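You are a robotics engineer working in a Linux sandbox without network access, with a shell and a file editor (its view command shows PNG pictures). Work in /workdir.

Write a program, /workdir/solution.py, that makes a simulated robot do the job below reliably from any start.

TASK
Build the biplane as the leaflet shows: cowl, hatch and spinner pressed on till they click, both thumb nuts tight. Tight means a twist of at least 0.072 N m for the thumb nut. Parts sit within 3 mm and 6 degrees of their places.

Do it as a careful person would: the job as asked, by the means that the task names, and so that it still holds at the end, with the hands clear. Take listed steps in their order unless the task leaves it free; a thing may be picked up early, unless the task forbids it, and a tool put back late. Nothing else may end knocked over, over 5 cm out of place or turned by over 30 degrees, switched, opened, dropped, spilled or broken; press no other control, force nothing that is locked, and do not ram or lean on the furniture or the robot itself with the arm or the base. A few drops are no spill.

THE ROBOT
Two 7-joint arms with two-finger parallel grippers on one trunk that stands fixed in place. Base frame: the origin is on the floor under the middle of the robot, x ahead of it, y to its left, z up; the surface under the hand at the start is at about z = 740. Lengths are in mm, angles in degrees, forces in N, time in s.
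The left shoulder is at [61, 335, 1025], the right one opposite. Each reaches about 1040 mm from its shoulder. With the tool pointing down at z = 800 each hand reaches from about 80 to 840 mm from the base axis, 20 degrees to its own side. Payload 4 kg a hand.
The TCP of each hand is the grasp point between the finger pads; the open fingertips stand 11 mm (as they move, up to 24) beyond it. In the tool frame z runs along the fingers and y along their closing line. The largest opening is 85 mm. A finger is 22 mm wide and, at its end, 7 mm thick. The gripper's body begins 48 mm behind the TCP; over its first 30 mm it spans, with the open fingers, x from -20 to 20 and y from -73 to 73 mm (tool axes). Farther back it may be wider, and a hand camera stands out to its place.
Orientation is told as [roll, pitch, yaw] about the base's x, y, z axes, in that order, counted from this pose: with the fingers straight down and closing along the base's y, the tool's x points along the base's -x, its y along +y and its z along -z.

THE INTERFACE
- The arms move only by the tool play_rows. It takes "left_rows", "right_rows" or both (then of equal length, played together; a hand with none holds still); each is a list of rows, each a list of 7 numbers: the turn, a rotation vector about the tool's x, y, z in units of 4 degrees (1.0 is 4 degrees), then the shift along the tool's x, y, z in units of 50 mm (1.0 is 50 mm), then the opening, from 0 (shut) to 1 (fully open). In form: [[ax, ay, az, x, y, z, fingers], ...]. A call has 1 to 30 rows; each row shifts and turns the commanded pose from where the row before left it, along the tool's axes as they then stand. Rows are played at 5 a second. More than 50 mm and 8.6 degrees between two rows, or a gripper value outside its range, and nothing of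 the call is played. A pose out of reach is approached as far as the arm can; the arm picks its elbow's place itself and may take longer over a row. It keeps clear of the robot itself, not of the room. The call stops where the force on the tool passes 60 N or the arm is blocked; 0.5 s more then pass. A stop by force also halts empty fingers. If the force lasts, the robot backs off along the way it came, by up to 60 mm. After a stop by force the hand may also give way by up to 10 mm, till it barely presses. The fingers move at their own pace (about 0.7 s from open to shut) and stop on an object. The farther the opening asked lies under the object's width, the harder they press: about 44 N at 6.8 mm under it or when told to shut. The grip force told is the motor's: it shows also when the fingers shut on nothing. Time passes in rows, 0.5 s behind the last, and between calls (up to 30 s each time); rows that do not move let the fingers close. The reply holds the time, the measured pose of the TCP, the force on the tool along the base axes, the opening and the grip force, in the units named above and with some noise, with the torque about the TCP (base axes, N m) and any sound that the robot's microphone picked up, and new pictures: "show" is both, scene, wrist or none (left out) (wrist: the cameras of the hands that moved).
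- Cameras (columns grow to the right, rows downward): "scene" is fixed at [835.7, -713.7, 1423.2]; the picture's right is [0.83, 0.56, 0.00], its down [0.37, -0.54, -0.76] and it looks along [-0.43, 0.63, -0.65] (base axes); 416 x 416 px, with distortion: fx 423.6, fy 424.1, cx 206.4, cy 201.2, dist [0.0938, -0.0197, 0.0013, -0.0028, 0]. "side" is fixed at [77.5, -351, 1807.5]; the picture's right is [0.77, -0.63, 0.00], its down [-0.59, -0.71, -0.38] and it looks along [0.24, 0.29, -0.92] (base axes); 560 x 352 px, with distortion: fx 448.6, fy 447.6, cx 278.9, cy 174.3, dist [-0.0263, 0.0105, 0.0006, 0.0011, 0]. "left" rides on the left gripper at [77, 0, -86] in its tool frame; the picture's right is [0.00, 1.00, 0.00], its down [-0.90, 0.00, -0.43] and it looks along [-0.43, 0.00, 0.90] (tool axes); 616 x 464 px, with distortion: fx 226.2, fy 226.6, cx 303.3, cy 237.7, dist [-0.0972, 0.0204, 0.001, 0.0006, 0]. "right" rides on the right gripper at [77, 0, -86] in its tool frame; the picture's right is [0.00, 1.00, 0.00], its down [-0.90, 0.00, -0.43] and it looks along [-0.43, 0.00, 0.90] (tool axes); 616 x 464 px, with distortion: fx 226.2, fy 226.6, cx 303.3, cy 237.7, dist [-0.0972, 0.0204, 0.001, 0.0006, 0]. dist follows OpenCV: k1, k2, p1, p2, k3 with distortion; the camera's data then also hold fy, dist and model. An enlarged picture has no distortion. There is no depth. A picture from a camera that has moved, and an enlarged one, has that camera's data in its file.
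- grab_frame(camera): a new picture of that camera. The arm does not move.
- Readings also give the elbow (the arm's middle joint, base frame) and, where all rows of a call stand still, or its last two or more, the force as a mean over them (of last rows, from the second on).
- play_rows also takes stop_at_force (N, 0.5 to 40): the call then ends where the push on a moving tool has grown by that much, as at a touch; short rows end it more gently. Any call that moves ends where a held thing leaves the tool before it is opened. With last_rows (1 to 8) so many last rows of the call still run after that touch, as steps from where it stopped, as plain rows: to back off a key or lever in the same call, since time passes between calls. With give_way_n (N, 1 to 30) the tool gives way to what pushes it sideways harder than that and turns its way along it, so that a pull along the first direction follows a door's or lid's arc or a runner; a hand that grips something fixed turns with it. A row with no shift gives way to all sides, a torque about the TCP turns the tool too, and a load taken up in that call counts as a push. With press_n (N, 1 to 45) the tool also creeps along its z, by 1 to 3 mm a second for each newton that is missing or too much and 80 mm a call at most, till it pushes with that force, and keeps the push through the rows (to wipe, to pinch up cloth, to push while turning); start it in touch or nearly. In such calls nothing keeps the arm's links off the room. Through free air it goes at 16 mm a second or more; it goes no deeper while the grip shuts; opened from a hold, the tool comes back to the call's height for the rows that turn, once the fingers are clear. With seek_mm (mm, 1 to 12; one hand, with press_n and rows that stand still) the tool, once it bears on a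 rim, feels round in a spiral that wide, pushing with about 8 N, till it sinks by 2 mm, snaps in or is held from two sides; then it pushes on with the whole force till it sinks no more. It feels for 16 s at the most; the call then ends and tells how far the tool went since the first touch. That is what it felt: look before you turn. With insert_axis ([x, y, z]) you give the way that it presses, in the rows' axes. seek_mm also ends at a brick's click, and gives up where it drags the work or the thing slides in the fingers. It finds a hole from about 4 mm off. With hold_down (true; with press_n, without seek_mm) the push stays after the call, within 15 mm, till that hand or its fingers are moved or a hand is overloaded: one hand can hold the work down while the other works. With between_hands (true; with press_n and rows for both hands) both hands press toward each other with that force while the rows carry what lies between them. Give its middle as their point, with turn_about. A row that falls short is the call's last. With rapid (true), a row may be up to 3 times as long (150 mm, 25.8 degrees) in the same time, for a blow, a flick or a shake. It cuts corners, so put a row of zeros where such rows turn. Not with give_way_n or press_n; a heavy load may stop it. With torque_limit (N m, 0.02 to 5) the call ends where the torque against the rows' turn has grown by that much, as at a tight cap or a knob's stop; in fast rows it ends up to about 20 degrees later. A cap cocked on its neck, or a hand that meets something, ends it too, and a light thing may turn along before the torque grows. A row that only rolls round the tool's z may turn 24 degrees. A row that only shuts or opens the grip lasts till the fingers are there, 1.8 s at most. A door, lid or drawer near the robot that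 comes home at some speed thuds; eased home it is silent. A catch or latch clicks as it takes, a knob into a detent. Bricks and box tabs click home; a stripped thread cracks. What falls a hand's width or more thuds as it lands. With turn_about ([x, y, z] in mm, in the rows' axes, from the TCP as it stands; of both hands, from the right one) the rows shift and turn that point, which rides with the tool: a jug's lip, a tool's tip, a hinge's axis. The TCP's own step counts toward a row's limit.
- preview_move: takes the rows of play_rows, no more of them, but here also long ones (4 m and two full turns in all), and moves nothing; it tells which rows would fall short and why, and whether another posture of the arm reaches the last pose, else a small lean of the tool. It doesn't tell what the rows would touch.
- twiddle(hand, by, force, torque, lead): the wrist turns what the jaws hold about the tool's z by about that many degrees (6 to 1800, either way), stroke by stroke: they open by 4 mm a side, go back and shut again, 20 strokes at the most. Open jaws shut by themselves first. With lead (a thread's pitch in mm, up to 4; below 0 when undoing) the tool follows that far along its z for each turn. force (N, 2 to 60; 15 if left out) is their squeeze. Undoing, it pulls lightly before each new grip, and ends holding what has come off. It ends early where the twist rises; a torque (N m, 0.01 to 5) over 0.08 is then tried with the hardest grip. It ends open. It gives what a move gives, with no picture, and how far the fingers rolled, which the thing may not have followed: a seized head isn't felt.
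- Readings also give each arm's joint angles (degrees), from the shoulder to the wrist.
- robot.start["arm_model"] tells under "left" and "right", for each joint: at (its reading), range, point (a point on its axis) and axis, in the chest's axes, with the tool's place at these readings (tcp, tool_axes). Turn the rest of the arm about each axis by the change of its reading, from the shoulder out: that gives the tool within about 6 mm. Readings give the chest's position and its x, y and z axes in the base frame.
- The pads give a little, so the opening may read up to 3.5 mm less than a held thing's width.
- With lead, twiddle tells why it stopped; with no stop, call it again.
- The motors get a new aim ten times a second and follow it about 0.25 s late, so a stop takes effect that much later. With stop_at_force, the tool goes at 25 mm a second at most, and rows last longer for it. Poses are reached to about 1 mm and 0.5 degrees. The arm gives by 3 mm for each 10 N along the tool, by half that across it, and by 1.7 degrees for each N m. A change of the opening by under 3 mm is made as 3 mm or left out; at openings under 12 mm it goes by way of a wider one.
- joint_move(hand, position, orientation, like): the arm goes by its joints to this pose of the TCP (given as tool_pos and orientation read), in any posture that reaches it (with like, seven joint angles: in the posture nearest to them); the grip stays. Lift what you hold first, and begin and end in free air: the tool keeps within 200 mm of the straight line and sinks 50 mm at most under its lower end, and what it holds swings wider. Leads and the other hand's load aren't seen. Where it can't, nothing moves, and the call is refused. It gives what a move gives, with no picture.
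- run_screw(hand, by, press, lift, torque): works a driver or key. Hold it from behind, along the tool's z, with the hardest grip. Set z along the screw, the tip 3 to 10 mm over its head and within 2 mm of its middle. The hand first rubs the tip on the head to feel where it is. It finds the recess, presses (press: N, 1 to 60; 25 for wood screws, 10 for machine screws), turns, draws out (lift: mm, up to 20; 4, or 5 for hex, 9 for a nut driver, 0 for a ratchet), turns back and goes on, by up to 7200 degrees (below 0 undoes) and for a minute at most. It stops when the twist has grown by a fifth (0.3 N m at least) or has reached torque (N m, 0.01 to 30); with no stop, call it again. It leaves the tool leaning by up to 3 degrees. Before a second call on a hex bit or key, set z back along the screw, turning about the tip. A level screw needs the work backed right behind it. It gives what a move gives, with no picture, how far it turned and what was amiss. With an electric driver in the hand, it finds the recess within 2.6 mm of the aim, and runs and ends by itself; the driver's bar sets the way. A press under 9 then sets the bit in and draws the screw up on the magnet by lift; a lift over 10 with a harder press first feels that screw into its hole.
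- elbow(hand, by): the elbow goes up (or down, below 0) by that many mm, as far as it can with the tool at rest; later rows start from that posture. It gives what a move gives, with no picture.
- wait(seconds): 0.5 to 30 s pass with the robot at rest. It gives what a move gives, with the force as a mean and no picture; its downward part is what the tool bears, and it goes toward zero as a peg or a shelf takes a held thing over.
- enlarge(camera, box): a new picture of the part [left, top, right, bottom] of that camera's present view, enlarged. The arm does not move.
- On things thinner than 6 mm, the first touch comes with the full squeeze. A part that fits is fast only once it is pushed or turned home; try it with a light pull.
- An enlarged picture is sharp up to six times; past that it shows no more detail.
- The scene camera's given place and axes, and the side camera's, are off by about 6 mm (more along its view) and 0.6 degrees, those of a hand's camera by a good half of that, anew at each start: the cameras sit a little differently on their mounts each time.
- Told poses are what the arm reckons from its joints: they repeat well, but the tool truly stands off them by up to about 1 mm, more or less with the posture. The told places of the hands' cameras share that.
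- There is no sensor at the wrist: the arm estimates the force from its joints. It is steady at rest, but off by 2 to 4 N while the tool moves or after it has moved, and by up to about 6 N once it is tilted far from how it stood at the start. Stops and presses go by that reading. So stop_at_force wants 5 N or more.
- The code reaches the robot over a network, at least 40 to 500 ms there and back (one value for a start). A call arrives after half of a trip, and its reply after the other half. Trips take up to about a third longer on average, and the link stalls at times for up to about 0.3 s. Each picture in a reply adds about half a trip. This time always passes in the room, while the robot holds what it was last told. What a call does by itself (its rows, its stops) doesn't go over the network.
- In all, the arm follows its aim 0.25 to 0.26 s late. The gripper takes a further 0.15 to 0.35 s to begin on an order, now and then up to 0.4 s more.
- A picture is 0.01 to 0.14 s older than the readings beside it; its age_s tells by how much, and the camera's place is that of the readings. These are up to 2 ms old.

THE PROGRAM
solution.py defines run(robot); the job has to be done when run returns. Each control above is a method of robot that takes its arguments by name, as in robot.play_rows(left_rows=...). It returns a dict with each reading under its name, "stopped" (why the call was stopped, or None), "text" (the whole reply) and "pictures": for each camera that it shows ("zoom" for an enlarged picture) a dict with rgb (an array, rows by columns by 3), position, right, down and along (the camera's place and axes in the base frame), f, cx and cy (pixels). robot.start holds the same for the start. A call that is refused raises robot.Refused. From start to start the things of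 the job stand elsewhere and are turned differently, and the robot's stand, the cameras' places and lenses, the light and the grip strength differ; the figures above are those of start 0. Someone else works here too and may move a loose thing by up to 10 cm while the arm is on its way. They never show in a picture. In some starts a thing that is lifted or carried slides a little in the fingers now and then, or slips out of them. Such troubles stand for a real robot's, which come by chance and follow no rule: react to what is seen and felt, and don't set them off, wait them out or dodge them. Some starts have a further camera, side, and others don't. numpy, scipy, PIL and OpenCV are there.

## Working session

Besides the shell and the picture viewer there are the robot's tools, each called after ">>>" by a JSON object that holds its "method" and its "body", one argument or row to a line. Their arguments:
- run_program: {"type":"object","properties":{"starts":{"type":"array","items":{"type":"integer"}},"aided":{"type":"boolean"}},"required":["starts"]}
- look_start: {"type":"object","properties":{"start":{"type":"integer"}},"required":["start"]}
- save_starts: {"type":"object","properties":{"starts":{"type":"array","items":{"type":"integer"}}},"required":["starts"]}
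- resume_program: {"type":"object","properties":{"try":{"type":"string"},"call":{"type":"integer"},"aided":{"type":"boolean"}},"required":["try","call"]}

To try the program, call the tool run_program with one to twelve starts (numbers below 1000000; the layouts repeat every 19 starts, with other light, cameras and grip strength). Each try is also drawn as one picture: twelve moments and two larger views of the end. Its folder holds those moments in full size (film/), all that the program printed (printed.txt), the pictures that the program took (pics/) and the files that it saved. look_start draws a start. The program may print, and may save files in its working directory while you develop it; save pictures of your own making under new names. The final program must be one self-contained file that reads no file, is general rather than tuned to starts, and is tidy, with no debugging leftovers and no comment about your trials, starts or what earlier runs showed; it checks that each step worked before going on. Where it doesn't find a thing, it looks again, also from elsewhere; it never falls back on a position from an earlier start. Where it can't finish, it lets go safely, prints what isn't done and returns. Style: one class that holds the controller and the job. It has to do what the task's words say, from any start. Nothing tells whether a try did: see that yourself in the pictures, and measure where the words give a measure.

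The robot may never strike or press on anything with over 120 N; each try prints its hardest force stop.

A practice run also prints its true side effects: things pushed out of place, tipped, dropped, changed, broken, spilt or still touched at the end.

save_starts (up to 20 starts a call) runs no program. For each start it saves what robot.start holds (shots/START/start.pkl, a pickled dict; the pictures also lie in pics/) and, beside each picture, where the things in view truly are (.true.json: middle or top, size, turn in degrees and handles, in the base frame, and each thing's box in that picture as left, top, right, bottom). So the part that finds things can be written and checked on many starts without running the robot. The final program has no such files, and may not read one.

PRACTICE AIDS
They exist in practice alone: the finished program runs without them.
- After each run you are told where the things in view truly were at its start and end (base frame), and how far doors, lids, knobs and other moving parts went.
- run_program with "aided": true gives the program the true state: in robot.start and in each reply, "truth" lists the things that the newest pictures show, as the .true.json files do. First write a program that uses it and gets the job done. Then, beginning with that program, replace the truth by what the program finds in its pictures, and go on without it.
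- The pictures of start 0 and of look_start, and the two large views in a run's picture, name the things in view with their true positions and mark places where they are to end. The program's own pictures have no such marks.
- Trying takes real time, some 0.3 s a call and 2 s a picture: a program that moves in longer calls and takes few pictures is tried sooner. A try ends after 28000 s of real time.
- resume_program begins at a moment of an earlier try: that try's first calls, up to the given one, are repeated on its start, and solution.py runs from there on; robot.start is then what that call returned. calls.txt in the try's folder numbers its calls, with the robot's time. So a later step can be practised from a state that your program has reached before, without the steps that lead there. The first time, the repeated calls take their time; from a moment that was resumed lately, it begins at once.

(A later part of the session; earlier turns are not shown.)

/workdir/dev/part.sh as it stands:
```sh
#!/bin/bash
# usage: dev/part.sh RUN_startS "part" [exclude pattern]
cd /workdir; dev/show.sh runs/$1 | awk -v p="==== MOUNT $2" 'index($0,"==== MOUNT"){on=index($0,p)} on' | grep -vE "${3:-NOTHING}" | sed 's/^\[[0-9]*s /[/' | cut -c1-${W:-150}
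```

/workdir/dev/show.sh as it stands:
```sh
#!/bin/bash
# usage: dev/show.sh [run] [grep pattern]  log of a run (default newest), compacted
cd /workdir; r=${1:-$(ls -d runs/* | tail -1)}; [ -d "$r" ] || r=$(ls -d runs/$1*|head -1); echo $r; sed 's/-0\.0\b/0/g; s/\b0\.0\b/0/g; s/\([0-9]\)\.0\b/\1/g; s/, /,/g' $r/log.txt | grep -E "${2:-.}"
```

>>> {"method": "run_program", "body": {
  "starts": [176,177,178,179,180,181,182,183,184,185,186,187]
}}

```text
start 176: the program ran to its end; ended at 18476 s after 7007 calls; force stops 0; side effects: none; picture: runs/042_start176/film.png
truly, at the start (base frame, mm): lower wing middle [543.0, 332.0, 768.0], turned -90.0 degrees; lower wing middle [463.0, -261.0, 768.0], turned -90.0 degrees; wing strut middle [476.0, 170.0, 799.0], turned -90.0 degrees; wing strut middle [476.0, -100.0, 799.0], turned -90.0 degrees; upper wing middle [543.0, -205.0, 768.0], turned -90.0 degrees; tailplane middle [464.0, 340.0, 766.0], turned -90.0 degrees; tail fin middle [545.0, 214.0, 781.0], turned -90.0 degrees; micro receiver middle [246.0, 133.0, 762.0], turned -151.0 degrees; two-cell battery middle [348.0, -123.0, 764.0], turned -121.0 degrees; nose motor middle [337.0, 270.0, 768.0], turned -90.0 degrees; small propeller middle [359.0, 370.0, 782.0], turned -90.0 degrees; thumb nut middle [297.0, -298.0, 758.0], turned -140.0 degrees; thumb nut middle [253.0, -305.0, 758.0], turned 144.0 degrees; top cowl middle [274.0, 286.0, 761.0], turned 4.0 degrees; canopy hatch middle [248.0, -225.0, 766.0], turned -142.0 degrees; spinner cone middle [319.0, -305.0, 781.0], turned -90.0 degrees
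truly, at the end (base frame, mm): lower wing middle [544.0, 332.0, 768.0], turned -87.0 degrees; lower wing middle [530.0, -232.0, 768.0], turned -91.0 degrees; wing strut middle [496.0, 279.0, 756.0], turned 93.0 degrees; wing strut middle [508.0, 10.0, 756.0], turned 93.0 degrees; upper wing middle [544.0, -205.0, 774.0], turned -90.0 degrees; tailplane middle [465.0, 342.0, 766.0], turned -90.0 degrees; tail fin middle [565.0, 254.0, 781.0], turned -87.0 degrees; micro receiver middle [370.0, 67.0, 820.0], turned 91.0 degrees; two-cell battery middle [472.0, 68.0, 813.0], turned 91.0 degrees; nose motor middle [329.0, 66.0, 796.0], turned -89.0 degrees; small propeller middle [312.0, 65.0, 796.0], turned -89.0 degrees; thumb nut middle [383.0, -370.0, 746.0], turned -15.0 degrees; thumb nut middle [375.0, -386.0, 749.0], turned -119.0 degrees; top cowl middle [370.0, 73.0, 825.0], turned -89.0 degrees; canopy hatch middle [472.0, 68.0, 826.0], turned 91.0 degrees; spinner cone middle [282.0, 178.0, 760.0], turned -60.0 degrees
receiver: the receiver was dropped for a test
The receiver is not to be found.
FAILED receiver
cowl: the cowl is not home yet
cowl: the cowl is not home yet
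cowl: the cowl does not sit in its place
cowl: the cowl is not home yet
cowl: the cowl is not home yet
cowl: the cowl is not home yet
FAILED cowl
spinner: the spinner is not where it was
spinner: the right arm was stopped in row 7 (right hand): the arm was blocked; the commanded pose is now the measured one
spinner: the spinner was dropped for a test
spinner: the motor is not to be seen in its place
spinner: the motor is not to be seen in its place
spinner: the motor is not to be seen in its place
FAILED spinner
tailplane: the tailplane is not where it was
tailplane: the fuselage is not to be seen in its place
tailplane: the fuselage is not to be seen in its place
tailplane: the fuselage is not to be seen in its place
tailplane: the fuselage is not to be seen in its place
tailplane: the fuselage is not to be seen in its place
FAILED tailplane
left wing: the left wing is not where it was
left wing: the fuselage is not to be seen in its place
left wing: the fuselage is not to be seen in its place
left wing: the fuselage is not to be seen in its place
left wing: the fingers met something on their way to the left wing
left wing: the fingers met something on their way to the left wing
FAILED left wing
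right wing: the right wing is not where it was
right wing: the right wing is not where it was
right wing: no hand can get at the right wing
right wing: the right wing is not where it was
FAILED right wing
upper wing: the upper wing is not where it was
upper wing: the fuselage is not to be seen in its place
upper wing: the fuselage is not to be seen in its place
upper wing: the fuselage is not to be seen in its place
upper wing: the fuselage is not to be seen in its place
upper wing: the fuselage is not to be seen in its place
FAILED upper wing
left: ['receiver', 'cowl', 'spinner', 'tailplane', 'fin', 'left wing', 'right wing', 'left strut', 'right strut', 'upper wing', 'left nut', 'right nut']

start 177: the program ran to its end; ended at 2238 s after 1094 calls; force stops 0; side effects: none; picture: runs/042_start177/film.png
truly, at the start (base frame, mm): lower wing middle [643.0, 332.0, 768.0], turned -90.0 degrees; lower wing middle [563.0, -261.0, 768.0], turned -90.0 degrees; wing strut middle [576.0, 170.0, 799.0], turned -90.0 degrees; wing strut middle [576.0, -100.0, 799.0], turned -90.0 degrees; upper wing middle [643.0, -205.0, 768.0], turned -90.0 degrees; tailplane middle [564.0, 340.0, 766.0], turned -90.0 degrees; tail fin middle [645.0, 214.0, 781.0], turned -90.0 degrees; micro receiver middle [484.0, 351.0, 762.0], turned -180.0 degrees; two-cell battery middle [495.0, -244.0, 764.0], turned 165.0 degrees; nose motor middle [437.0, 270.0, 768.0], turned -90.0 degrees; small propeller middle [459.0, 370.0, 782.0], turned -90.0 degrees; thumb nut middle [531.0, -132.0, 758.0], turned 178.0 degrees; thumb nut middle [577.0, -146.0, 758.0], turned 142.0 degrees; top cowl middle [338.0, -45.0, 761.0], turned 53.0 degrees; canopy hatch middle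 [366.0, -197.0, 766.0], turned -116.0 degrees; spinner cone middle [419.0, -305.0, 781.0], turned -90.0 degrees
truly, at the end (base frame, mm): lower wing middle [485.0, 114.0, 779.0], turned -90.0 degrees; lower wing middle [486.0, -39.0, 780.0], turned -90.0 degrees; wing strut middle [480.0, 146.0, 822.0], turned -90.0 degrees; wing strut middle [482.0, -71.0, 823.0], turned -90.0 degrees; upper wing middle [486.0, 38.0, 868.0], turned -90.0 degrees; tailplane middle [643.0, 39.0, 815.0], turned -89.0 degrees; tail fin middle [723.0, 160.0, 742.0], turned 145.0 degrees; micro receiver middle [441.0, 37.0, 815.0], turned 91.0 degrees; two-cell battery middle [544.0, 38.0, 813.0], turned 90.0 degrees; nose motor middle [401.0, 37.0, 796.0], turned -89.0 degrees; small propeller middle [389.0, 36.0, 795.0], turned -89.0 degrees; thumb nut middle [480.0, 62.0, 878.0], turned 161.0 degrees; thumb nut middle [480.0, 14.0, 879.0], turned -14.0 degrees; top cowl middle [441.0, 37.0, 821.0], turned -90.0 degrees; canopy hatch middle [544.0, 38.0, 826.0], turned 90.0 degrees; spinner cone middle [376.0, 36.0, 795.0], turned -89.0 degrees
receiver: the receiver slipped out of the fingers
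propeller: the propeller was dropped for a test
tailplane: the tailplane was dropped for a test
fin: the fin was dropped for a test
fin: no hand can get at the fin
fin: no hand can get at the fin
fin: no hand can get at the fin
fin: no hand can get at the fin
fin: no hand can get at the fin
FAILED fin
left wing: the left wing was dropped for a test
right nut: the right nut was dropped for a test
left: ['fin']

start 178: the program ran to its end; ended at 2865 s after 1367 calls; force stops 0; side effects: none; picture: runs/042_start178/film.png
truly, at the start (base frame, mm): lower wing middle [593.0, 381.0, 768.0], turned -90.0 degrees; lower wing middle [513.0, -211.0, 768.0], turned -90.0 degrees; wing strut middle [526.0, 220.0, 799.0], turned -90.0 degrees; wing strut middle [526.0, -50.0, 799.0], turned -90.0 degrees; upper wing middle [593.0, -155.0, 768.0], turned -90.0 degrees; tailplane middle [514.0, 390.0, 766.0], turned -90.0 degrees; tail fin middle [596.0, 264.0, 781.0], turned -90.0 degrees; micro receiver middle [325.0, 185.0, 762.0], turned -71.0 degrees; two-cell battery middle [302.0, -80.0, 764.0], turned -29.0 degrees; nose motor middle [387.0, 320.0, 768.0], turned -90.0 degrees; small propeller middle [409.0, 420.0, 782.0], turned -90.0 degrees; thumb nut middle [299.0, -235.0, 758.0], turned -162.0 degrees; thumb nut middle [676.0, -176.0, 746.0], turned -81.0 degrees; top cowl middle [436.0, 500.0, 760.0], turned -30.0 degrees; canopy hatch middle [319.0, -184.0, 766.0], turned -97.0 degrees; spinner cone middle [369.0, -255.0, 781.0], turned -90.0 degrees
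truly, at the end (base frame, mm): lower wing middle [434.0, 163.0, 779.0], turned -90.0 degrees; lower wing middle [436.0, 10.0, 780.0], turned -89.0 degrees; wing strut middle [429.0, 195.0, 822.0], turned -89.0 degrees; wing strut middle [432.0, -22.0, 823.0], turned 91.0 degrees; upper wing middle [435.0, 87.0, 868.0], turned -89.0 degrees; tailplane middle [593.0, 88.0, 815.0], turned -90.0 degrees; tail fin middle [599.0, 88.0, 835.0], turned -90.0 degrees; micro receiver middle [391.0, 86.0, 815.0], turned 90.0 degrees; two-cell battery middle [494.0, 87.0, 813.0], turned -90.0 degrees; nose motor middle [350.0, 86.0, 796.0], turned -90.0 degrees; small propeller middle [338.0, 86.0, 795.0], turned -89.0 degrees; thumb nut middle [430.0, 111.0, 878.0], turned 147.0 degrees; thumb nut middle [430.0, 63.0, 879.0], turned -98.0 degrees; top cowl middle [391.0, 86.0, 821.0], turned -90.0 degrees; canopy hatch middle [494.0, 87.0, 826.0], turned 90.0 degrees; spinner cone middle [325.0, 86.0, 795.0], turned -90.0 degrees
receiver: the receiver is not where it was
receiver: the receiver was dropped for a test
tailplane: the tailplane was dropped for a test
right wing: the right wing was dropped for a test
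right strut: the right strut slipped out of the fingers
right strut: the hands cannot meet to turn the right strut over
right strut: the right strut slipped out of the fingers
right strut: the hands cannot meet to turn the right strut over
right strut: the hands cannot meet to turn the right strut over
left: []

start 179: the program ran to its end; ended at 3328 s after 1846 calls; force stops 0; side effects: none; picture: runs/042_start179/film.png
truly, at the start (base frame, mm): lower wing middle [643.0, 332.0, 768.0], turned -90.0 degrees; lower wing middle [563.0, -261.0, 768.0], turned -90.0 degrees; wing strut middle [576.0, 170.0, 799.0], turned -90.0 degrees; wing strut middle [576.0, -100.0, 799.0], turned -90.0 degrees; upper wing middle [643.0, -205.0, 768.0], turned -90.0 degrees; tailplane middle [564.0, 340.0, 766.0], turned -90.0 degrees; tail fin middle [645.0, 214.0, 781.0], turned -90.0 degrees; micro receiver middle [331.0, 244.0, 762.0], turned 57.0 degrees; two-cell battery middle [378.0, -260.0, 764.0], turned 170.0 degrees; nose motor middle [437.0, 270.0, 768.0], turned -90.0 degrees; small propeller middle [459.0, 370.0, 782.0], turned -90.0 degrees; thumb nut middle [369.0, -129.0, 758.0], turned -152.0 degrees; thumb nut middle [510.0, -143.0, 758.0], turned -171.0 degrees; top cowl middle [370.0, 189.0, 761.0], turned -66.0 degrees; canopy hatch middle [450.0, -110.0, 766.0], turned -63.0 degrees; spinner cone middle [419.0, -305.0, 781.0], turned -90.0 degrees
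truly, at the end (base frame, mm): lower wing middle [485.0, 113.0, 779.0], turned -90.0 degrees; lower wing middle [485.0, -39.0, 779.0], turned -90.0 degrees; wing strut middle [480.0, 146.0, 822.0], turned -90.0 degrees; wing strut middle [480.0, -72.0, 822.0], turned -90.0 degrees; upper wing middle [209.0, -54.0, 50.0], turned -134.0 degrees; tailplane middle [642.0, 37.0, 814.0], turned -90.0 degrees; tail fin middle [648.0, 37.0, 834.0], turned -90.0 degrees; micro receiver middle [441.0, 37.0, 815.0], turned -90.0 degrees; two-cell battery middle [543.0, 37.0, 813.0], turned 90.0 degrees; nose motor middle [400.0, 36.0, 796.0], turned -90.0 degrees; small propeller middle [380.0, 176.0, 759.0], turned -88.0 degrees; thumb nut middle [369.0, -130.0, 758.0], turned -153.0 degrees; thumb nut middle [378.0, -244.0, 758.0], turned -171.0 degrees; top cowl middle [441.0, 37.0, 821.0], turned -90.0 degrees; canopy hatch middle [544.0, 37.0, 826.0], turned -90.0 degrees; spinner cone middle [438.0, -210.0, 760.0], turned -91.0 degrees
battery: the battery is not where it was
cowl: the cowl was dropped for a test
motor: the motor was dropped for a test
motor: the motor is not to be seen on the plane
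motor: the motor is not to be seen on the plane
propeller: the propeller lies askew in the fingers
propeller: the propeller lies askew in the fingers
propeller: the propeller lies askew in the fingers
propeller: the propeller lies askew in the fingers
propeller: the propeller lies askew in the fingers
propeller: the propeller lies askew in the fingers
FAILED propeller
spinner: the spinner is not where it was
spinner: the spinner lies askew in the fingers
spinner: the spinner lies askew in the fingers
spinner: the spinner lies askew in the fingers
spinner: the spinner lies askew in the fingers
spinner: the spinner lies askew in the fingers
FAILED spinner
left wing: the left wing was dropped for a test
upper wing: the upper wing was dropped for a test
The upper wing is not to be found.
FAILED upper wing
left: ['propeller', 'spinner', 'upper wing', 'left nut', 'right nut']

start 180: the program ran to its end; ended at 2867 s after 1219 calls; force stops 0; side effects: none; picture: runs/042_start180/film.png
truly, at the start (base frame, mm): lower wing middle [593.0, 232.0, 768.0], turned -90.0 degrees; lower wing middle [513.0, -361.0, 768.0], turned -90.0 degrees; wing strut middle [526.0, 70.0, 799.0], turned -90.0 degrees; wing strut middle [526.0, -200.0, 799.0], turned -90.0 degrees; upper wing middle [593.0, -305.0, 768.0], turned -90.0 degrees; tailplane middle [514.0, 240.0, 766.0], turned -90.0 degrees; tail fin middle [595.0, 114.0, 781.0], turned -90.0 degrees; micro receiver middle [468.0, 250.0, 762.0], turned 85.0 degrees; two-cell battery middle [422.0, -212.0, 764.0], turned 170.0 degrees; nose motor middle [387.0, 170.0, 768.0], turned -90.0 degrees; small propeller middle [409.0, 270.0, 782.0], turned -90.0 degrees; thumb nut middle [309.0, -252.0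, 758.0], turned -141.0 degrees; thumb nut middle [302.0, -340.0, 758.0], turned 157.0 degrees; top cowl middle [412.0, 328.0, 761.0], turned 35.0 degrees; canopy hatch middle [445.0, -277.0, 766.0], turned 15.0 degrees; spinner cone middle [369.0, -405.0, 781.0], turned -90.0 degrees
truly, at the end (base frame, mm): lower wing middle [434.0, 14.0, 779.0], turned -89.0 degrees; lower wing middle [435.0, -139.0, 779.0], turned -90.0 degrees; wing strut middle [428.0, 46.0, 822.0], turned -90.0 degrees; wing strut middle [430.0, -171.0, 822.0], turned -90.0 degrees; upper wing middle [434.0, -62.0, 868.0], turned -90.0 degrees; tailplane middle [592.0, -61.0, 814.0], turned -89.0 degrees; tail fin middle [593.0, -15.0, 754.0], turned 82.0 degrees; micro receiver middle [391.0, -63.0, 815.0], turned -89.0 degrees; two-cell battery middle [493.0, -62.0, 813.0], turned 91.0 degrees; nose motor middle [350.0, -63.0, 796.0], turned -89.0 degrees; small propeller middle [338.0, -63.0, 795.0], turned 90.0 degrees; thumb nut middle [429.0, -39.0, 878.0], turned 129.0 degrees; thumb nut middle [429.0, -87.0, 878.0], turned 164.0 degrees; top cowl middle [390.0, -63.0, 821.0], turned 90.0 degrees; canopy hatch middle [493.0, -62.0, 826.0], turned -89.0 degrees; spinner cone middle [325.0, -64.0, 795.0], turned -90.0 degrees
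cowl: the cowl was dropped for a test
propeller: the propeller is not where it was
fin: the fin was dropped for a test
fin: the fin is not where it was
fin: the fin is not where it was
fin: the fin is not where it was
fin: the fin is not where it was
fin: the fin is not where it was
FAILED fin
left nut: the left nut was dropped for a test
right nut: the right nut was dropped for a test
left: ['fin']

start 181: the program ran to its end; ended at 3831 s after 1766 calls; force stops 0; side effects: none; picture: runs/042_start181/film.png
truly, at the start (base frame, mm): lower wing middle [743.0, 332.0, 768.0], turned -90.0 degrees; lower wing middle [663.0, -261.0, 768.0], turned -90.0 degrees; wing strut middle [676.0, 170.0, 799.0], turned -90.0 degrees; wing strut middle [676.0, -100.0, 799.0], turned -90.0 degrees; upper wing middle [743.0, -205.0, 768.0], turned -90.0 degrees; tailplane middle [664.0, 340.0, 766.0], turned -90.0 degrees; tail fin middle [745.0, 214.0, 781.0], turned -90.0 degrees; micro receiver middle [453.0, 335.0, 762.0], turned -71.0 degrees; two-cell battery middle [544.0, -219.0, 764.0], turned 99.0 degrees; nose motor middle [537.0, 270.0, 768.0], turned -90.0 degrees; small propeller middle [559.0, 370.0, 782.0], turned -90.0 degrees; thumb nut middle [490.0, -198.0, 758.0], turned -64.0 degrees; thumb nut middle [453.0, -116.0, 758.0], turned -145.0 degrees; top cowl middle [439.0, -34.0, 761.0], turned -14.0 degrees; canopy hatch middle [436.0, -276.0, 766.0], turned -14.0 degrees; spinner cone middle [519.0, -305.0, 781.0], turned -90.0 degrees
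truly, at the end (base frame, mm): lower wing middle [584.0, 114.0, 779.0], turned -90.0 degrees; lower wing middle [585.0, -39.0, 779.0], turned -89.0 degrees; wing strut middle [578.0, 146.0, 822.0], turned -90.0 degrees; wing strut middle [581.0, -72.0, 822.0], turned -90.0 degrees; upper wing middle [584.0, 37.0, 868.0], turned -90.0 degrees; tailplane middle [664.0, 340.0, 766.0], turned -90.0 degrees; tail fin middle [745.0, 214.0, 781.0], turned -90.0 degrees; micro receiver middle [540.0, 37.0, 815.0], turned -90.0 degrees; two-cell battery middle [643.0, 38.0, 813.0], turned 90.0 degrees; nose motor middle [499.0, 37.0, 796.0], turned -90.0 degrees; small propeller middle [487.0, 37.0, 795.0], turned -89.0 degrees; thumb nut middle [579.0, 13.0, 878.0], turned -114.0 degrees; thumb nut middle [579.0, 61.0, 878.0], turned -172.0 degrees; top cowl middle [540.0, 37.0, 821.0], turned -90.0 degrees; canopy hatch middle [643.0, 38.0, 826.0], turned -90.0 degrees; spinner cone middle [558.0, -225.0, 760.0], turned -79.0 degrees
FAILED spinner
FAILED tailplane
left: ['spinner', 'tailplane', 'fin']

start 182: the program ran to its end; ended at 2302 s after 988 calls; force stops 0; side effects: none; picture: runs/042_start182/film.png
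truly, at the start (base frame, mm): lower wing middle [543.0, 331.0, 768.0], turned -90.0 degrees; lower wing middle [463.0, -261.0, 768.0], turned -90.0 degrees; wing strut middle [476.0, 170.0, 799.0], turned -90.0 degrees; wing strut middle [476.0, -100.0, 799.0], turned -90.0 degrees; upper wing middle [543.0, -205.0, 768.0], turned -90.0 degrees; tailplane middle [464.0, 340.0, 766.0], turned -90.0 degrees; tail fin middle [546.0, 214.0, 781.0], turned -90.0 degrees; micro receiver middle [402.0, 363.0, 762.0], turned -84.0 degrees; two-cell battery middle [277.0, -244.0, 764.0], turned 69.0 degrees; nose motor middle [337.0, 270.0, 768.0], turned -90.0 degrees; small propeller middle [359.0, 370.0, 782.0], turned -90.0 degrees; thumb nut middle [200.0, -291.0, 746.0], turned 159.0 degrees; thumb nut middle [383.0, -107.0, 758.0], turned -26.0 degrees; top cowl middle [265.0, 174.0, 761.0], turned -17.0 degrees; canopy hatch middle [282.0, -177.0, 766.0], turned 115.0 degrees; spinner cone middle [319.0, -305.0, 781.0], turned -90.0 degrees
truly, at the end (base frame, mm): lower wing middle [384.0, 113.0, 779.0], turned -90.0 degrees; lower wing middle [385.0, -41.0, 779.0], turned -90.0 degrees; wing strut middle [379.0, 144.0, 822.0], turned -90.0 degrees; wing strut middle [380.0, -74.0, 822.0], turned -90.0 degrees; upper wing middle [385.0, 35.0, 868.0], turned -90.0 degrees; tailplane middle [543.0, 35.0, 814.0], turned -90.0 degrees; tail fin middle [548.0, 36.0, 834.0], turned -90.0 degrees; micro receiver middle [341.0, 35.0, 815.0], turned -90.0 degrees; two-cell battery middle [444.0, 35.0, 813.0], turned 90.0 degrees; nose motor middle [300.0, 35.0, 796.0], turned -90.0 degrees; small propeller middle [288.0, 35.0, 795.0], turned -90.0 degrees; thumb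 nut middle [380.0, 11.0, 878.0], turned -68.0 degrees; thumb nut middle [380.0, 59.0, 878.0], turned -54.0 degrees; top cowl middle [341.0, 35.0, 821.0], turned -90.0 degrees; canopy hatch middle [444.0, 36.0, 826.0], turned 90.0 degrees; spinner cone middle [275.0, 35.0, 795.0], turned -90.0 degrees
battery: the battery was dropped for a test
battery: the battery is not where it was
left wing: the left wing was dropped for a test
right wing: the right wing slipped out of the fingers
left: []

start 183: the program ran to its end; ended at 2744 s after 1371 calls; force stops 0; side effects: none; picture: runs/042_start183/film.png
truly, at the start (base frame, mm): lower wing middle [593.0, 282.0, 768.0], turned -90.0 degrees; lower wing middle [513.0, -311.0, 768.0], turned -90.0 degrees; wing strut middle [526.0, 120.0, 799.0], turned -90.0 degrees; wing strut middle [526.0, -150.0, 799.0], turned -90.0 degrees; upper wing middle [593.0, -255.0, 768.0], turned -90.0 degrees; tailplane middle [514.0, 290.0, 766.0], turned -90.0 degrees; tail fin middle [595.0, 164.0, 781.0], turned -90.0 degrees; micro receiver middle [317.0, 114.0, 762.0], turned 171.0 degrees; two-cell battery middle [514.0, -193.0, 764.0], turned -141.0 degrees; nose motor middle [387.0, 220.0, 768.0], turned -90.0 degrees; small propeller middle [409.0, 320.0, 782.0], turned -90.0 degrees; thumb nut middle [413.0, -210.0, 758.0], turned 132.0 degrees; thumb nut middle [309.0, -355.0, 758.0], turned -85.0 degrees; top cowl middle [360.0, 337.0, 761.0], turned 149.0 degrees; canopy hatch middle [416.0, -271.0, 766.0], turned -121.0 degrees; spinner cone middle [369.0, -355.0, 781.0], turned -90.0 degrees
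truly, at the end (base frame, mm): lower wing middle [434.0, 61.0, 780.0], turned -90.0 degrees; lower wing middle [433.0, -92.0, 779.0], turned -91.0 degrees; wing strut middle [526.0, 120.0, 799.0], turned -90.0 degrees; wing strut middle [428.0, -124.0, 822.0], turned -90.0 degrees; upper wing middle [433.0, -15.0, 868.0], turned -90.0 degrees; tailplane middle [592.0, -16.0, 814.0], turned -91.0 degrees; tail fin middle [597.0, -16.0, 834.0], turned -90.0 degrees; micro receiver middle [390.0, -15.0, 815.0], turned 90.0 degrees; two-cell battery middle [493.0, -16.0, 813.0], turned 90.0 degrees; nose motor middle [349.0, -15.0, 796.0], turned -90.0 degrees; small propeller middle [337.0, -15.0, 795.0], turned -90.0 degrees; thumb nut middle [429.0, 9.0, 878.0], turned 105.0 degrees; thumb nut middle [429.0, -39.0, 878.0], turned -148.0 degrees; top cowl middle [390.0, -15.0, 821.0], turned -91.0 degrees; canopy hatch middle [493.0, -15.0, 826.0], turned 90.0 degrees; spinner cone middle [324.0, -15.0, 795.0], turned -90.0 degrees
receiver: the receiver is unclear in the fingers
receiver: the receiver slipped out of the fingers
cowl: the cowl was dropped for a test
cowl: the cowl is not home yet
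spinner: the spinner lies askew in the fingers
left wing: the left wing does not sit in its place
left wing: the left wing is not home yet
left wing: the left wing is not home yet
left wing: the left wing is not home yet
left wing: the left wing is not home yet
left wing: the left wing is not home yet
FAILED left wing
left nut: the left nut was dropped for a test
left nut: the left nut is not where it was
left nut: the fingers missed the left nut
left: ['left wing', 'left strut']

start 184: the program ran to its end; ended at 2935 s after 1360 calls; force stops 0; side effects: none; picture: runs/042_start184/film.png
truly, at the start (base frame, mm): lower wing middle [593.0, 432.0, 768.0], turned -90.0 degrees; lower wing middle [513.0, -161.0, 768.0], turned -90.0 degrees; wing strut middle [526.0, 270.0, 799.0], turned -90.0 degrees; wing strut middle [526.0, 0.0, 799.0], turned -90.0 degrees; upper wing middle [593.0, -105.0, 768.0], turned -90.0 degrees; tailplane middle [514.0, 440.0, 766.0], turned -90.0 degrees; tail fin middle [595.0, 314.0, 781.0], turned -90.0 degrees; micro receiver middle [449.0, 505.0, 762.0], turned -3.0 degrees; two-cell battery middle [282.0, -143.0, 764.0], turned 24.0 degrees; nose motor middle [387.0, 370.0, 768.0], turned -90.0 degrees; small propeller middle [409.0, 470.0, 782.0], turned -90.0 degrees; thumb nut middle [470.0, -50.0, 758.0], turned 123.0 degrees; thumb nut middle [378.0, -171.0, 758.0], turned -134.0 degrees; top cowl middle [344.0, 490.0, 761.0], turned -51.0 degrees; canopy hatch middle [375.0, -83.0, 766.0], turned -177.0 degrees; spinner cone middle [369.0, -205.0, 781.0], turned -90.0 degrees
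truly, at the end (base frame, mm): lower wing middle [435.0, 210.0, 780.0], turned -90.0 degrees; lower wing middle [436.0, 57.0, 779.0], turned -89.0 degrees; wing strut middle [430.0, 242.0, 822.0], turned -90.0 degrees; wing strut middle [431.0, 24.0, 822.0], turned -90.0 degrees; upper wing middle [435.0, 133.0, 868.0], turned -90.0 degrees; tailplane middle [661.0, 102.0, 742.0], turned -84.0 degrees; tail fin middle [596.0, 313.0, 781.0], turned -90.0 degrees; micro receiver middle [391.0, 134.0, 815.0], turned -90.0 degrees; two-cell battery middle [494.0, 133.0, 813.0], turned 90.0 degrees; nose motor middle [353.0, 130.0, 764.0], turned 94.0 degrees; small propeller middle [409.0, 470.0, 782.0], turned -90.0 degrees; thumb nut middle [430.0, 109.0, 878.0], turned 70.0 degrees; thumb nut middle [430.0, 157.0, 878.0], turned 164.0 degrees; top cowl middle [391.0, 134.0, 821.0], turned -90.0 degrees; canopy hatch middle [494.0, 133.0, 826.0], turned 90.0 degrees; spinner cone middle [368.0, -203.0, 759.0], turned -89.0 degrees
battery: the battery was dropped for a test
battery: the battery slipped out of the fingers
motor: the motor was dropped for a test
motor: the motor is not to be seen on the plane
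motor: no hand can get at the motor
motor: no hand can get at the motor
motor: no hand can get at the motor
motor: no hand can get at the motor
FAILED motor
tailplane: the tailplane slipped out of the fingers
tailplane: no hand can get at the tailplane
tailplane: no hand can get at the tailplane
tailplane: no hand can get at the tailplane
tailplane: no hand can get at the tailplane
tailplane: no hand can get at the tailplane
FAILED tailplane
left wing: the left wing was dropped for a test
right nut: the right nut is not where it was
right nut: the right nut was dropped for a test
left: ['motor', 'propeller', 'spinner', 'tailplane', 'fin']

start 185: the program ran to its end; ended at 4302 s after 1861 calls; force stops 0; side effects: none; picture: runs/042_start185/film.png
truly, at the start (base frame, mm): lower wing middle [593.0, 331.0, 768.0], turned -90.0 degrees; lower wing middle [513.0, -261.0, 768.0], turned -90.0 degrees; wing strut middle [526.0, 170.0, 799.0], turned -90.0 degrees; wing strut middle [526.0, -100.0, 799.0], turned -90.0 degrees; upper wing middle [593.0, -205.0, 768.0], turned -90.0 degrees; tailplane middle [514.0, 340.0, 766.0], turned -90.0 degrees; tail fin middle [596.0, 214.0, 781.0], turned -90.0 degrees; micro receiver middle [378.0, 366.0, 762.0], turned -38.0 degrees; two-cell battery middle [435.0, -254.0, 764.0], turned 97.0 degrees; nose motor middle [387.0, 270.0, 768.0], turned -90.0 degrees; small propeller middle [409.0, 370.0, 782.0], turned -90.0 degrees; thumb nut middle [396.0, -166.0, 758.0], turned -56.0 degrees; thumb nut middle [334.0, -235.0, 758.0], turned -109.0 degrees; top cowl middle [326.0, 93.0, 761.0], turned 0.0 degrees; canopy hatch middle [328.0, -175.0, 766.0], turned 111.0 degrees; spinner cone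 middle [369.0, -305.0, 781.0], turned -90.0 degrees
truly, at the end (base frame, mm): lower wing middle [435.0, 114.0, 779.0], turned -90.0 degrees; lower wing middle [436.0, -39.0, 780.0], turned -90.0 degrees; wing strut middle [430.0, 146.0, 822.0], turned -90.0 degrees; wing strut middle [432.0, -71.0, 823.0], turned -90.0 degrees; upper wing middle [436.0, 38.0, 868.0], turned -90.0 degrees; tailplane middle [594.0, 39.0, 815.0], turned -90.0 degrees; tail fin middle [329.0, 375.0, 754.0], turned -147.0 degrees; micro receiver middle [392.0, 38.0, 815.0], turned -90.0 degrees; two-cell battery middle [495.0, 38.0, 813.0], turned 90.0 degrees; nose motor middle [351.0, 37.0, 796.0], turned 90.0 degrees; small propeller middle [331.0, 175.0, 759.0], turned -89.0 degrees; thumb nut middle [430.0, 62.0, 879.0], turned -100.0 degrees; thumb nut middle [431.0, 14.0, 879.0], turned -154.0 degrees; top cowl middle [392.0, 37.0, 821.0], turned 90.0 degrees; canopy hatch middle [495.0, 38.0, 826.0], turned 90.0 degrees; spinner cone middle [369.0, -318.0, 760.0], turned -144.0 degrees
battery: the battery was dropped for a test
motor: the motor was dropped for a test
propeller: the propeller lies askew in the fingers
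propeller: the propeller lies askew in the fingers
propeller: the propeller lies askew in the fingers
propeller: the propeller lies askew in the fingers
propeller: the propeller lies askew in the fingers
propeller: the propeller lies askew in the fingers
FAILED propeller
spinner: the spinner is not where it was
spinner: no hand can get at the spinner
spinner: no hand can get at the spinner
spinner: no hand can get at the spinner
spinner: no hand can get at the spinner
spinner: no hand can get at the spinner
FAILED spinner
tailplane: the tailplane was dropped for a test
fin: the fin was dropped for a test
fin: no hand can get at the fin
fin: no hand can get at the fin
fin: no hand can get at the fin
fin: no hand can get at the fin
fin: no hand can get at the fin
FAILED fin
left wing: the left wing was dropped for a test
right wing: the right wing was dropped for a test
right nut: the fingers missed the right nut
left: ['propeller', 'spinner', 'fin']

start 186: the program ran to its end; ended at 1911 s after 938 calls; force stops 0; side effects: none; picture: runs/042_start186/film.png
truly, at the start (base frame, mm): lower wing middle [643.0, 332.0, 768.0], turned -90.0 degrees; lower wing middle [563.0, -261.0, 768.0], turned -90.0 degrees; wing strut middle [576.0, 170.0, 799.0], turned -90.0 degrees; wing strut middle [576.0, -100.0, 799.0], turned -90.0 degrees; upper wing middle [643.0, -205.0, 768.0], turned -90.0 degrees; tailplane middle [564.0, 340.0, 766.0], turned -90.0 degrees; tail fin middle [645.0, 214.0, 781.0], turned -90.0 degrees; micro receiver middle [339.0, 103.0, 762.0], turned -92.0 degrees; two-cell battery middle [355.0, -141.0, 764.0], turned 8.0 degrees; nose motor middle [437.0, 270.0, 768.0], turned -90.0 degrees; small propeller middle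 [459.0, 370.0, 782.0], turned -90.0 degrees; thumb nut middle [397.0, -292.0, 758.0], turned 141.0 degrees; thumb nut middle [488.0, -299.0, 758.0], turned 6.0 degrees; top cowl middle [384.0, 194.0, 761.0], turned 177.0 degrees; canopy hatch middle [509.0, -113.0, 766.0], turned 110.0 degrees; spinner cone middle [419.0, -305.0, 781.0], turned -90.0 degrees
truly, at the end (base frame, mm): lower wing middle [483.0, 112.0, 779.0], turned -89.0 degrees; lower wing middle [484.0, -41.0, 779.0], turned -90.0 degrees; wing strut middle [477.0, 144.0, 822.0], turned -90.0 degrees; wing strut middle [478.0, -74.0, 822.0], turned -90.0 degrees; upper wing middle [483.0, 35.0, 868.0], turned -90.0 degrees; tailplane middle [642.0, 37.0, 814.0], turned -89.0 degrees; tail fin middle [647.0, 37.0, 834.0], turned -90.0 degrees; micro receiver middle [439.0, 35.0, 815.0], turned -90.0 degrees; two-cell battery middle [542.0, 36.0, 813.0], turned -90.0 degrees; nose motor middle [399.0, 35.0, 796.0], turned -90.0 degrees; small propeller middle [387.0, 35.0, 795.0], turned -90.0 degrees; thumb nut middle [479.0, 59.0, 878.0], turned 66.0 degrees; thumb nut middle [479.0, 11.0, 878.0], turned -19.0 degrees; top cowl middle [440.0, 35.0, 821.0], turned -90.0 degrees; canopy hatch middle [543.0, 36.0, 826.0], turned 90.0 degrees; spinner cone middle [374.0, 35.0, 795.0], turned -90.0 degrees
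left nut: the left nut was dropped for a test
left nut: the left nut slipped out of the fingers
right nut: the right nut was dropped for a test
left: []

start 187: the program ran to its end; ended at 2889 s after 1284 calls; force stops 0; side effects: none; picture: runs/042_start187/film.png
truly, at the start (base frame, mm): lower wing middle [643.0, 331.0, 768.0], turned -90.0 degrees; lower wing middle [563.0, -261.0, 768.0], turned -90.0 degrees; wing strut middle [576.0, 170.0, 799.0], turned -90.0 degrees; wing strut middle [576.0, -100.0, 799.0], turned -90.0 degrees; upper wing middle [643.0, -205.0, 768.0], turned -90.0 degrees; tailplane middle [564.0, 340.0, 766.0], turned -90.0 degrees; tail fin middle [646.0, 214.0, 781.0], turned -90.0 degrees; micro receiver middle [338.0, 10.0, 762.0], turned -142.0 degrees; two-cell battery middle [352.0, -146.0, 764.0], turned -29.0 degrees; nose motor middle [437.0, 270.0, 768.0], turned -90.0 degrees; small propeller middle [459.0, 370.0, 782.0], turned -90.0 degrees; thumb nut middle [345.0, -286.0, 758.0], turned 54.0 degrees; thumb nut middle [482.0, -251.0, 758.0], turned 41.0 degrees; top cowl middle [634.0, 144.0, 761.0], turned -1.0 degrees; canopy hatch middle [347.0, -211.0, 766.0], turned 14.0 degrees; spinner cone middle [419.0, -305.0, 781.0], turned -90.0 degrees
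truly, at the end (base frame, mm): lower wing middle [484.0, 113.0, 779.0], turned -89.0 degrees; lower wing middle [486.0, -40.0, 780.0], turned -90.0 degrees; wing strut middle [479.0, 145.0, 822.0], turned -89.0 degrees; wing strut middle [481.0, -73.0, 823.0], turned -89.0 degrees; upper wing middle [485.0, 36.0, 868.0], turned -89.0 degrees; tailplane middle [643.0, 38.0, 815.0], turned -89.0 degrees; tail fin middle [719.0, 216.0, 742.0], turned -80.0 degrees; micro receiver middle [441.0, 36.0, 815.0], turned 91.0 degrees; two-cell battery middle [544.0, 37.0, 813.0], turned -89.0 degrees; nose motor middle [400.0, 36.0, 796.0], turned -89.0 degrees; small propeller middle [388.0, 36.0, 795.0], turned -89.0 degrees; thumb nut middle [480.0, 61.0, 878.0], turned -18.0 degrees; thumb nut middle [480.0, 13.0, 879.0], turned 168.0 degrees; top cowl middle [441.0, 36.0, 821.0], turned -89.0 degrees; canopy hatch middle [544.0, 37.0, 826.0], turned -90.0 degrees; spinner cone middle [375.0, 36.0, 795.0], turned -89.0 degrees
battery: the battery is not where it was
tailplane: the tailplane was dropped for a test
fin: the fin is not where it was
fin: the fingers missed the fin
fin: no hand can get at the fin
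fin: no hand can get at the fin
fin: no hand can get at the fin
fin: no hand can get at the fin
FAILED fin
right strut: the right strut was dropped for a test
left: ['fin']
```

```bash
cd /workdir
W=170 dev/part.sh 042_start181 "spinner" "fit[0-9]+ |PLANE|cand[0-9]|fingers|push|LAY" | head -14; W=170 dev/part.sh 042_start181 "tailplane" "fit[0-9]+ |PLANE|cand[0-9]|fingers|push|LAY" | head -14;  W=170 dev/part.sh 042_start181 "propeller" "fit[0-9]+ |PLANE|cand[0-9]|fingers|push|LAY" | head -6; W=170 dev/part.sh 042_start183 "left wing" "PLANE|cand[0-9]" | head -60
```

```text
[c311] ==== MOUNT spinner
[c311] NO PLAN spinner 0.8s
[c315] PLAN spinner right grip [-14,0,-6,0,15,0] gap 16 from [-52.2,-340,30,0,-3.5,0] lean 12 to None 0.2s
[c321] way out [-18,0,0]
[c329] RELEASE spinner at [-11.3,-259.9,10.6,0.2,-14.9,0.4] awk 15
[c340] rec105 spinner 0.95 [-8,-261.4,7.9,180,-0.7,-0.1] awk 0 1.1s
[c340] NO PLAN spinner 0.5s
[c341] PLAN spinner right grip [-14,0,4,178,0,23] gap 16 from [-8,-261.4,7.9,-180,0.7,0] lean 15 to None 0.1s
[c354] RELEASE spinner at [-10.8,-260.1,9.1,178.3,-0.4,23.5] awk 15
[c364] rec107 spinner 0.93 [-10.6,-260.1,9.7,-172.6,-2.4,-19.8] awk 21 9.0s
[c364] NO PLAN spinner 0.5s
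[c365] PLAN spinner right grip [-14,0,4,178,0,23] gap 16 from [-10.6,-260.1,9.7,-178.5,-1.4,-20.6] lean 2 to None 0.1s
[c378] RELEASE spinner at [-10.7,-260,10,-178.5,-1.4,-23.3] awk 15
[c388] rec109 spinner 0.93 [-10.5,-260.3,9.3,-172.9,-1.4,-19.8] awk 20 6.7s
[c807] ==== MOUNT tailplane
[c818] rec145 spinner 0.94 [-12,-260.5,9.3,-95,-7.4,-12.8] awk 19 10.2s
[c826] NO PLAN tailplane 3.0s
[c827] PLAN tailplane left grip [15,0,1,0,0,90] gap 16 from [70.5,305,12,0,0,0] lean 0 to None 0.1s
[c839] RELEASE tailplane at [71,304.8,11.3,0.1,0.1,-0.1] awk 0
[c849] rec147 tailplane 0.97 [71.1,304.3,12.5,-0.1,-0.4,-0.1] awk 1 0.3s
[c857] NO PLAN tailplane 2.2s
[c858] PLAN tailplane left grip [15,0,1,0,0,90] gap 16 from [71.1,304.3,12.6,0,0,-0.1] lean 0 to None 0.1s
[c871] RELEASE tailplane at [71.2,305.5,12,-0.1,0.1,0] awk 0
[c881] rec149 tailplane 0.97 [71.3,305.6,12.3,0,-0.4,-0.5] awk 1 0.3s
[c889] NO PLAN tailplane 2.1s
[c890] PLAN tailplane left grip [15,0,1,12,-12,89] gap 16 from [71.3,305.6,12.4,0,0,-0.5] lean 15 to None 0.1s
[c903] RELEASE tailplane at [70.3,305.4,11.6,0.1,0.2,-0.3] awk 0
[c913] rec151 tailplane 0.98 [70.3,305,12.1,0,-0.5,0.3] awk 1 0.3s
[c279] ==== MOUNT propeller
[c283] PLAN propeller left grip [-4,0,-7,0,0,0] gap 16 from [-14.8,335,30,0,0,0] lean 0 to [-87.3,0.6,44,0,0,-0.2] 0.8s
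[c289] way out [-18,0,0]
[c295] watch True [-187,-149,149] [0.1,-21.8,64.6]
[c299] feed clearance 9
[c306] RELEASE propeller rel seat [2.7,0.6,-1.5,0,-0.7,0.2]
[c743] ==== MOUNT left wing
[c747] PLAN left nut right grip [0,0,4,0,0,180] gap 16 from [-15,-195.3,0.3,0,0,-142.3] lean 0 to None 0.2s
[c750] fit232 left nut 0.81 doubt 0.15 d [0.9,0.3,0,0,0,0.2]
[c753] fingers right 0 -> 17.5 40.1
[c754] LAY DOWN left nut
[c760] push stopped left [0.2,-0.4,-3.5] dF [-1,1,0] w 17.5
[c760] RELEASE left nut at [-60.2,-239.7,-0.5,0.1,-0.4,-141.8] awk 0
[c761] fingers right 27.5 -> 27.3 0.1
[c771] rec233 left nut 0.82 [-60,-239.8,0.2,0.1,0,12.8] awk 0 1.6s
[c775] PLAN left wing left grip [5,68,-4,0,0,-90] gap 16 from [158.7,239.3,12,0,0,0] lean 0 to [-0.2,17.5,25.7,0,0,0] 2.1s
[c778] fit234 left wing 0.98 doubt 0.09 d [-2.8,1.3,0.6,-0.2,0,0.1]
[c781] fingers left 0 -> 58.1 39.1
[c786] watch True [-40,-52,179] [0.2,-21.8,89.6]
[c789] fit235 fuselage 0.00 doubt inf d [0,0,0,0,0,0]
[c789] fit236 fuselage 0.81 doubt 0.23 d [1.1,-0.1,-0.2,-0.1,-0.1,-0.2]
[c789] fit237 fuselage 0.00 doubt inf d [0,0,0,0,0,0]
[c789] fit238 left wing 0.63 doubt 0.10 d [0.3,-1.2,0.7,-0.2,0.1,0.3]
[c789] fit239 left wing 0.67 doubt 0.16 d [0.3,0.6,0.7,-0.4,0,-0.4]
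[c789] fit240 left wing 0.73 doubt 0.11 d [0,0.4,0.1,0.2,0,0.3]
[c789] fit241 left wing 0.43 doubt 0.17 d [-2.2,0,3.3,-0.7,10.6,0.4]
[c789] fit242 left wing 0.49 doubt 0.15 d [0.2,0,0.1,0.1,0.1,-0.1]
[c789] fit243 left wing 0.66 doubt 0.14 d [0.3,0.8,1,-0.9,-13.6,-0.2]
[c789] fit244 left wing 0.75 doubt 0.10 d [0,0.3,-0.3,0.7,-0.5,0.3]
[c789] fit245 left wing 0.40 doubt 0.18 d [-3.4,0.4,-2.8,0.9,6.9,-0.5]
[c789] fit246 left wing 0.45 doubt 0.16 d [0.4,0.2,-0.5,-0.3,1,0]
[c789] fit247 left wing 0.21 doubt 0.16 d [5.6,0,0.3,-0.1,-15.2,0.5]
[c789] fit248 left wing 0.34 doubt 0.17 d [0.9,0,-1.2,-0.3,-1.6,0.1]
[c789] fit249 left wing 0.94 doubt 0.49 d [0,0.1,0,0,0,0]
[c790] feed clearance 4.13
[c797] push stopped left [-0.4,-9,0.3] dF [0,1,-1] w 58.1
[c798] RELEASE left wing rel seat [0.3,0,-0.6,0,-0.1,0]
[c799] fingers left 68.1 -> 68.2 0
[c803] fit250 fuselage 0.91 doubt 1.50 d [0,-1.7,0.1,-0.1,-0.1,-0.2]
[c803] fit251 fuselage 0.84 doubt 0.18 d [0.5,-0.9,-0.1,0.2,0,-0.5]
[c803] fit252 fuselage 0.94 doubt 0.87 d [0.1,-0.7,0,0,0,0]
[c803] fit253 left wing 0.87 doubt 0.09 d [-2.4,0.6,-1.8,-1.9,-0.5,0.2]
[c803] !! TROUBLE left wing RuntimeError('the left wing does not sit in its place')
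[c804] fingers left 74.2 -> 74.5 0
[c818] fit254 fuselage 0.87 doubt 0.18 d [0.6,-2.8,-0.5,0.1,0.1,-0.7]
[c818] fit255 fuselage 0.86 doubt 0.16 d [0,-0.1,-0.1,0,0,0]
[c818] fit256 fuselage 0.83 doubt 0.22 d [-0.3,0.7,-1,0.3,0,-0.1]
[c818] fit257 fuselage 0.82 doubt 0.21 d [0.1,0,0,0,0,0]
[c818] fit258 fuselage 0.69 doubt 0.22 d [-0.3,0.9,-0.7,0.5,0,10]
[c818] fit259 fuselage 0.67 doubt 0.20 d [-0.3,0.3,0.3,0.2,0,0]
[c818] fit260 fuselage 0.74 doubt 0.20 d [-0.1,1.3,-0.7,0.6,0,-10.2]
[c818] fit261 fuselage 0.76 doubt 0.19 d [-0.3,-0.4,0,-0.3,0,0.1]
[c818] fit262 fuselage 0.39 doubt 0.31 d [4.1,4.3,-1.3,1.7,0.4,4.6]
[c818] fit263 fuselage 0.37 doubt 0.31 d [-0.4,-0.4,-0.3,-0.5,0.2,0.1]
[c818] fit264 fuselage 0.29 doubt 0.43 d [2.7,4.3,0.4,2.1,-0.6,-3.3]
[c818] fit265 fuselage 0.28 doubt 0.35 d [0.8,0.8,-0.2,0.5,-0.2,-0.5]
[c822] watch True [8,238,132] [0,-22.3,-90.9]
[c824] fit266 fuselage 0.95 doubt 0.46 d [-1.9,-2.2,0.2,0.2,-0.1,-0.3]
[c824] fit267 left wing 0.98 doubt 0.53 d [-0.2,3.6,-0.3,-1.2,-0.2,0.4]
[c824] !! TROUBLE left wing RuntimeError('the left wing is not home yet')
[c825] fingers left 91 -> 85 0.1
[c837] fit268 fuselage 0.94 doubt 0.18 d [0.7,-2.5,-0.1,0.2,0.1,-0.8]
[c837] fit269 fuselage 0.95 doubt 0.16 d [0,0,0,0,0,0]
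[c841] watch True [8,239,133] [0,-22,-91.3]
[c843] fit270 fuselage 0.89 doubt 0.54 d [-1.9,-2.4,0.2,0.2,-0.1,-0.4]
[c843] fit271 left wing 0.98 doubt 0.53 d [-0.4,3.4,-0.3,-1.1,-0.2,0.5]
```

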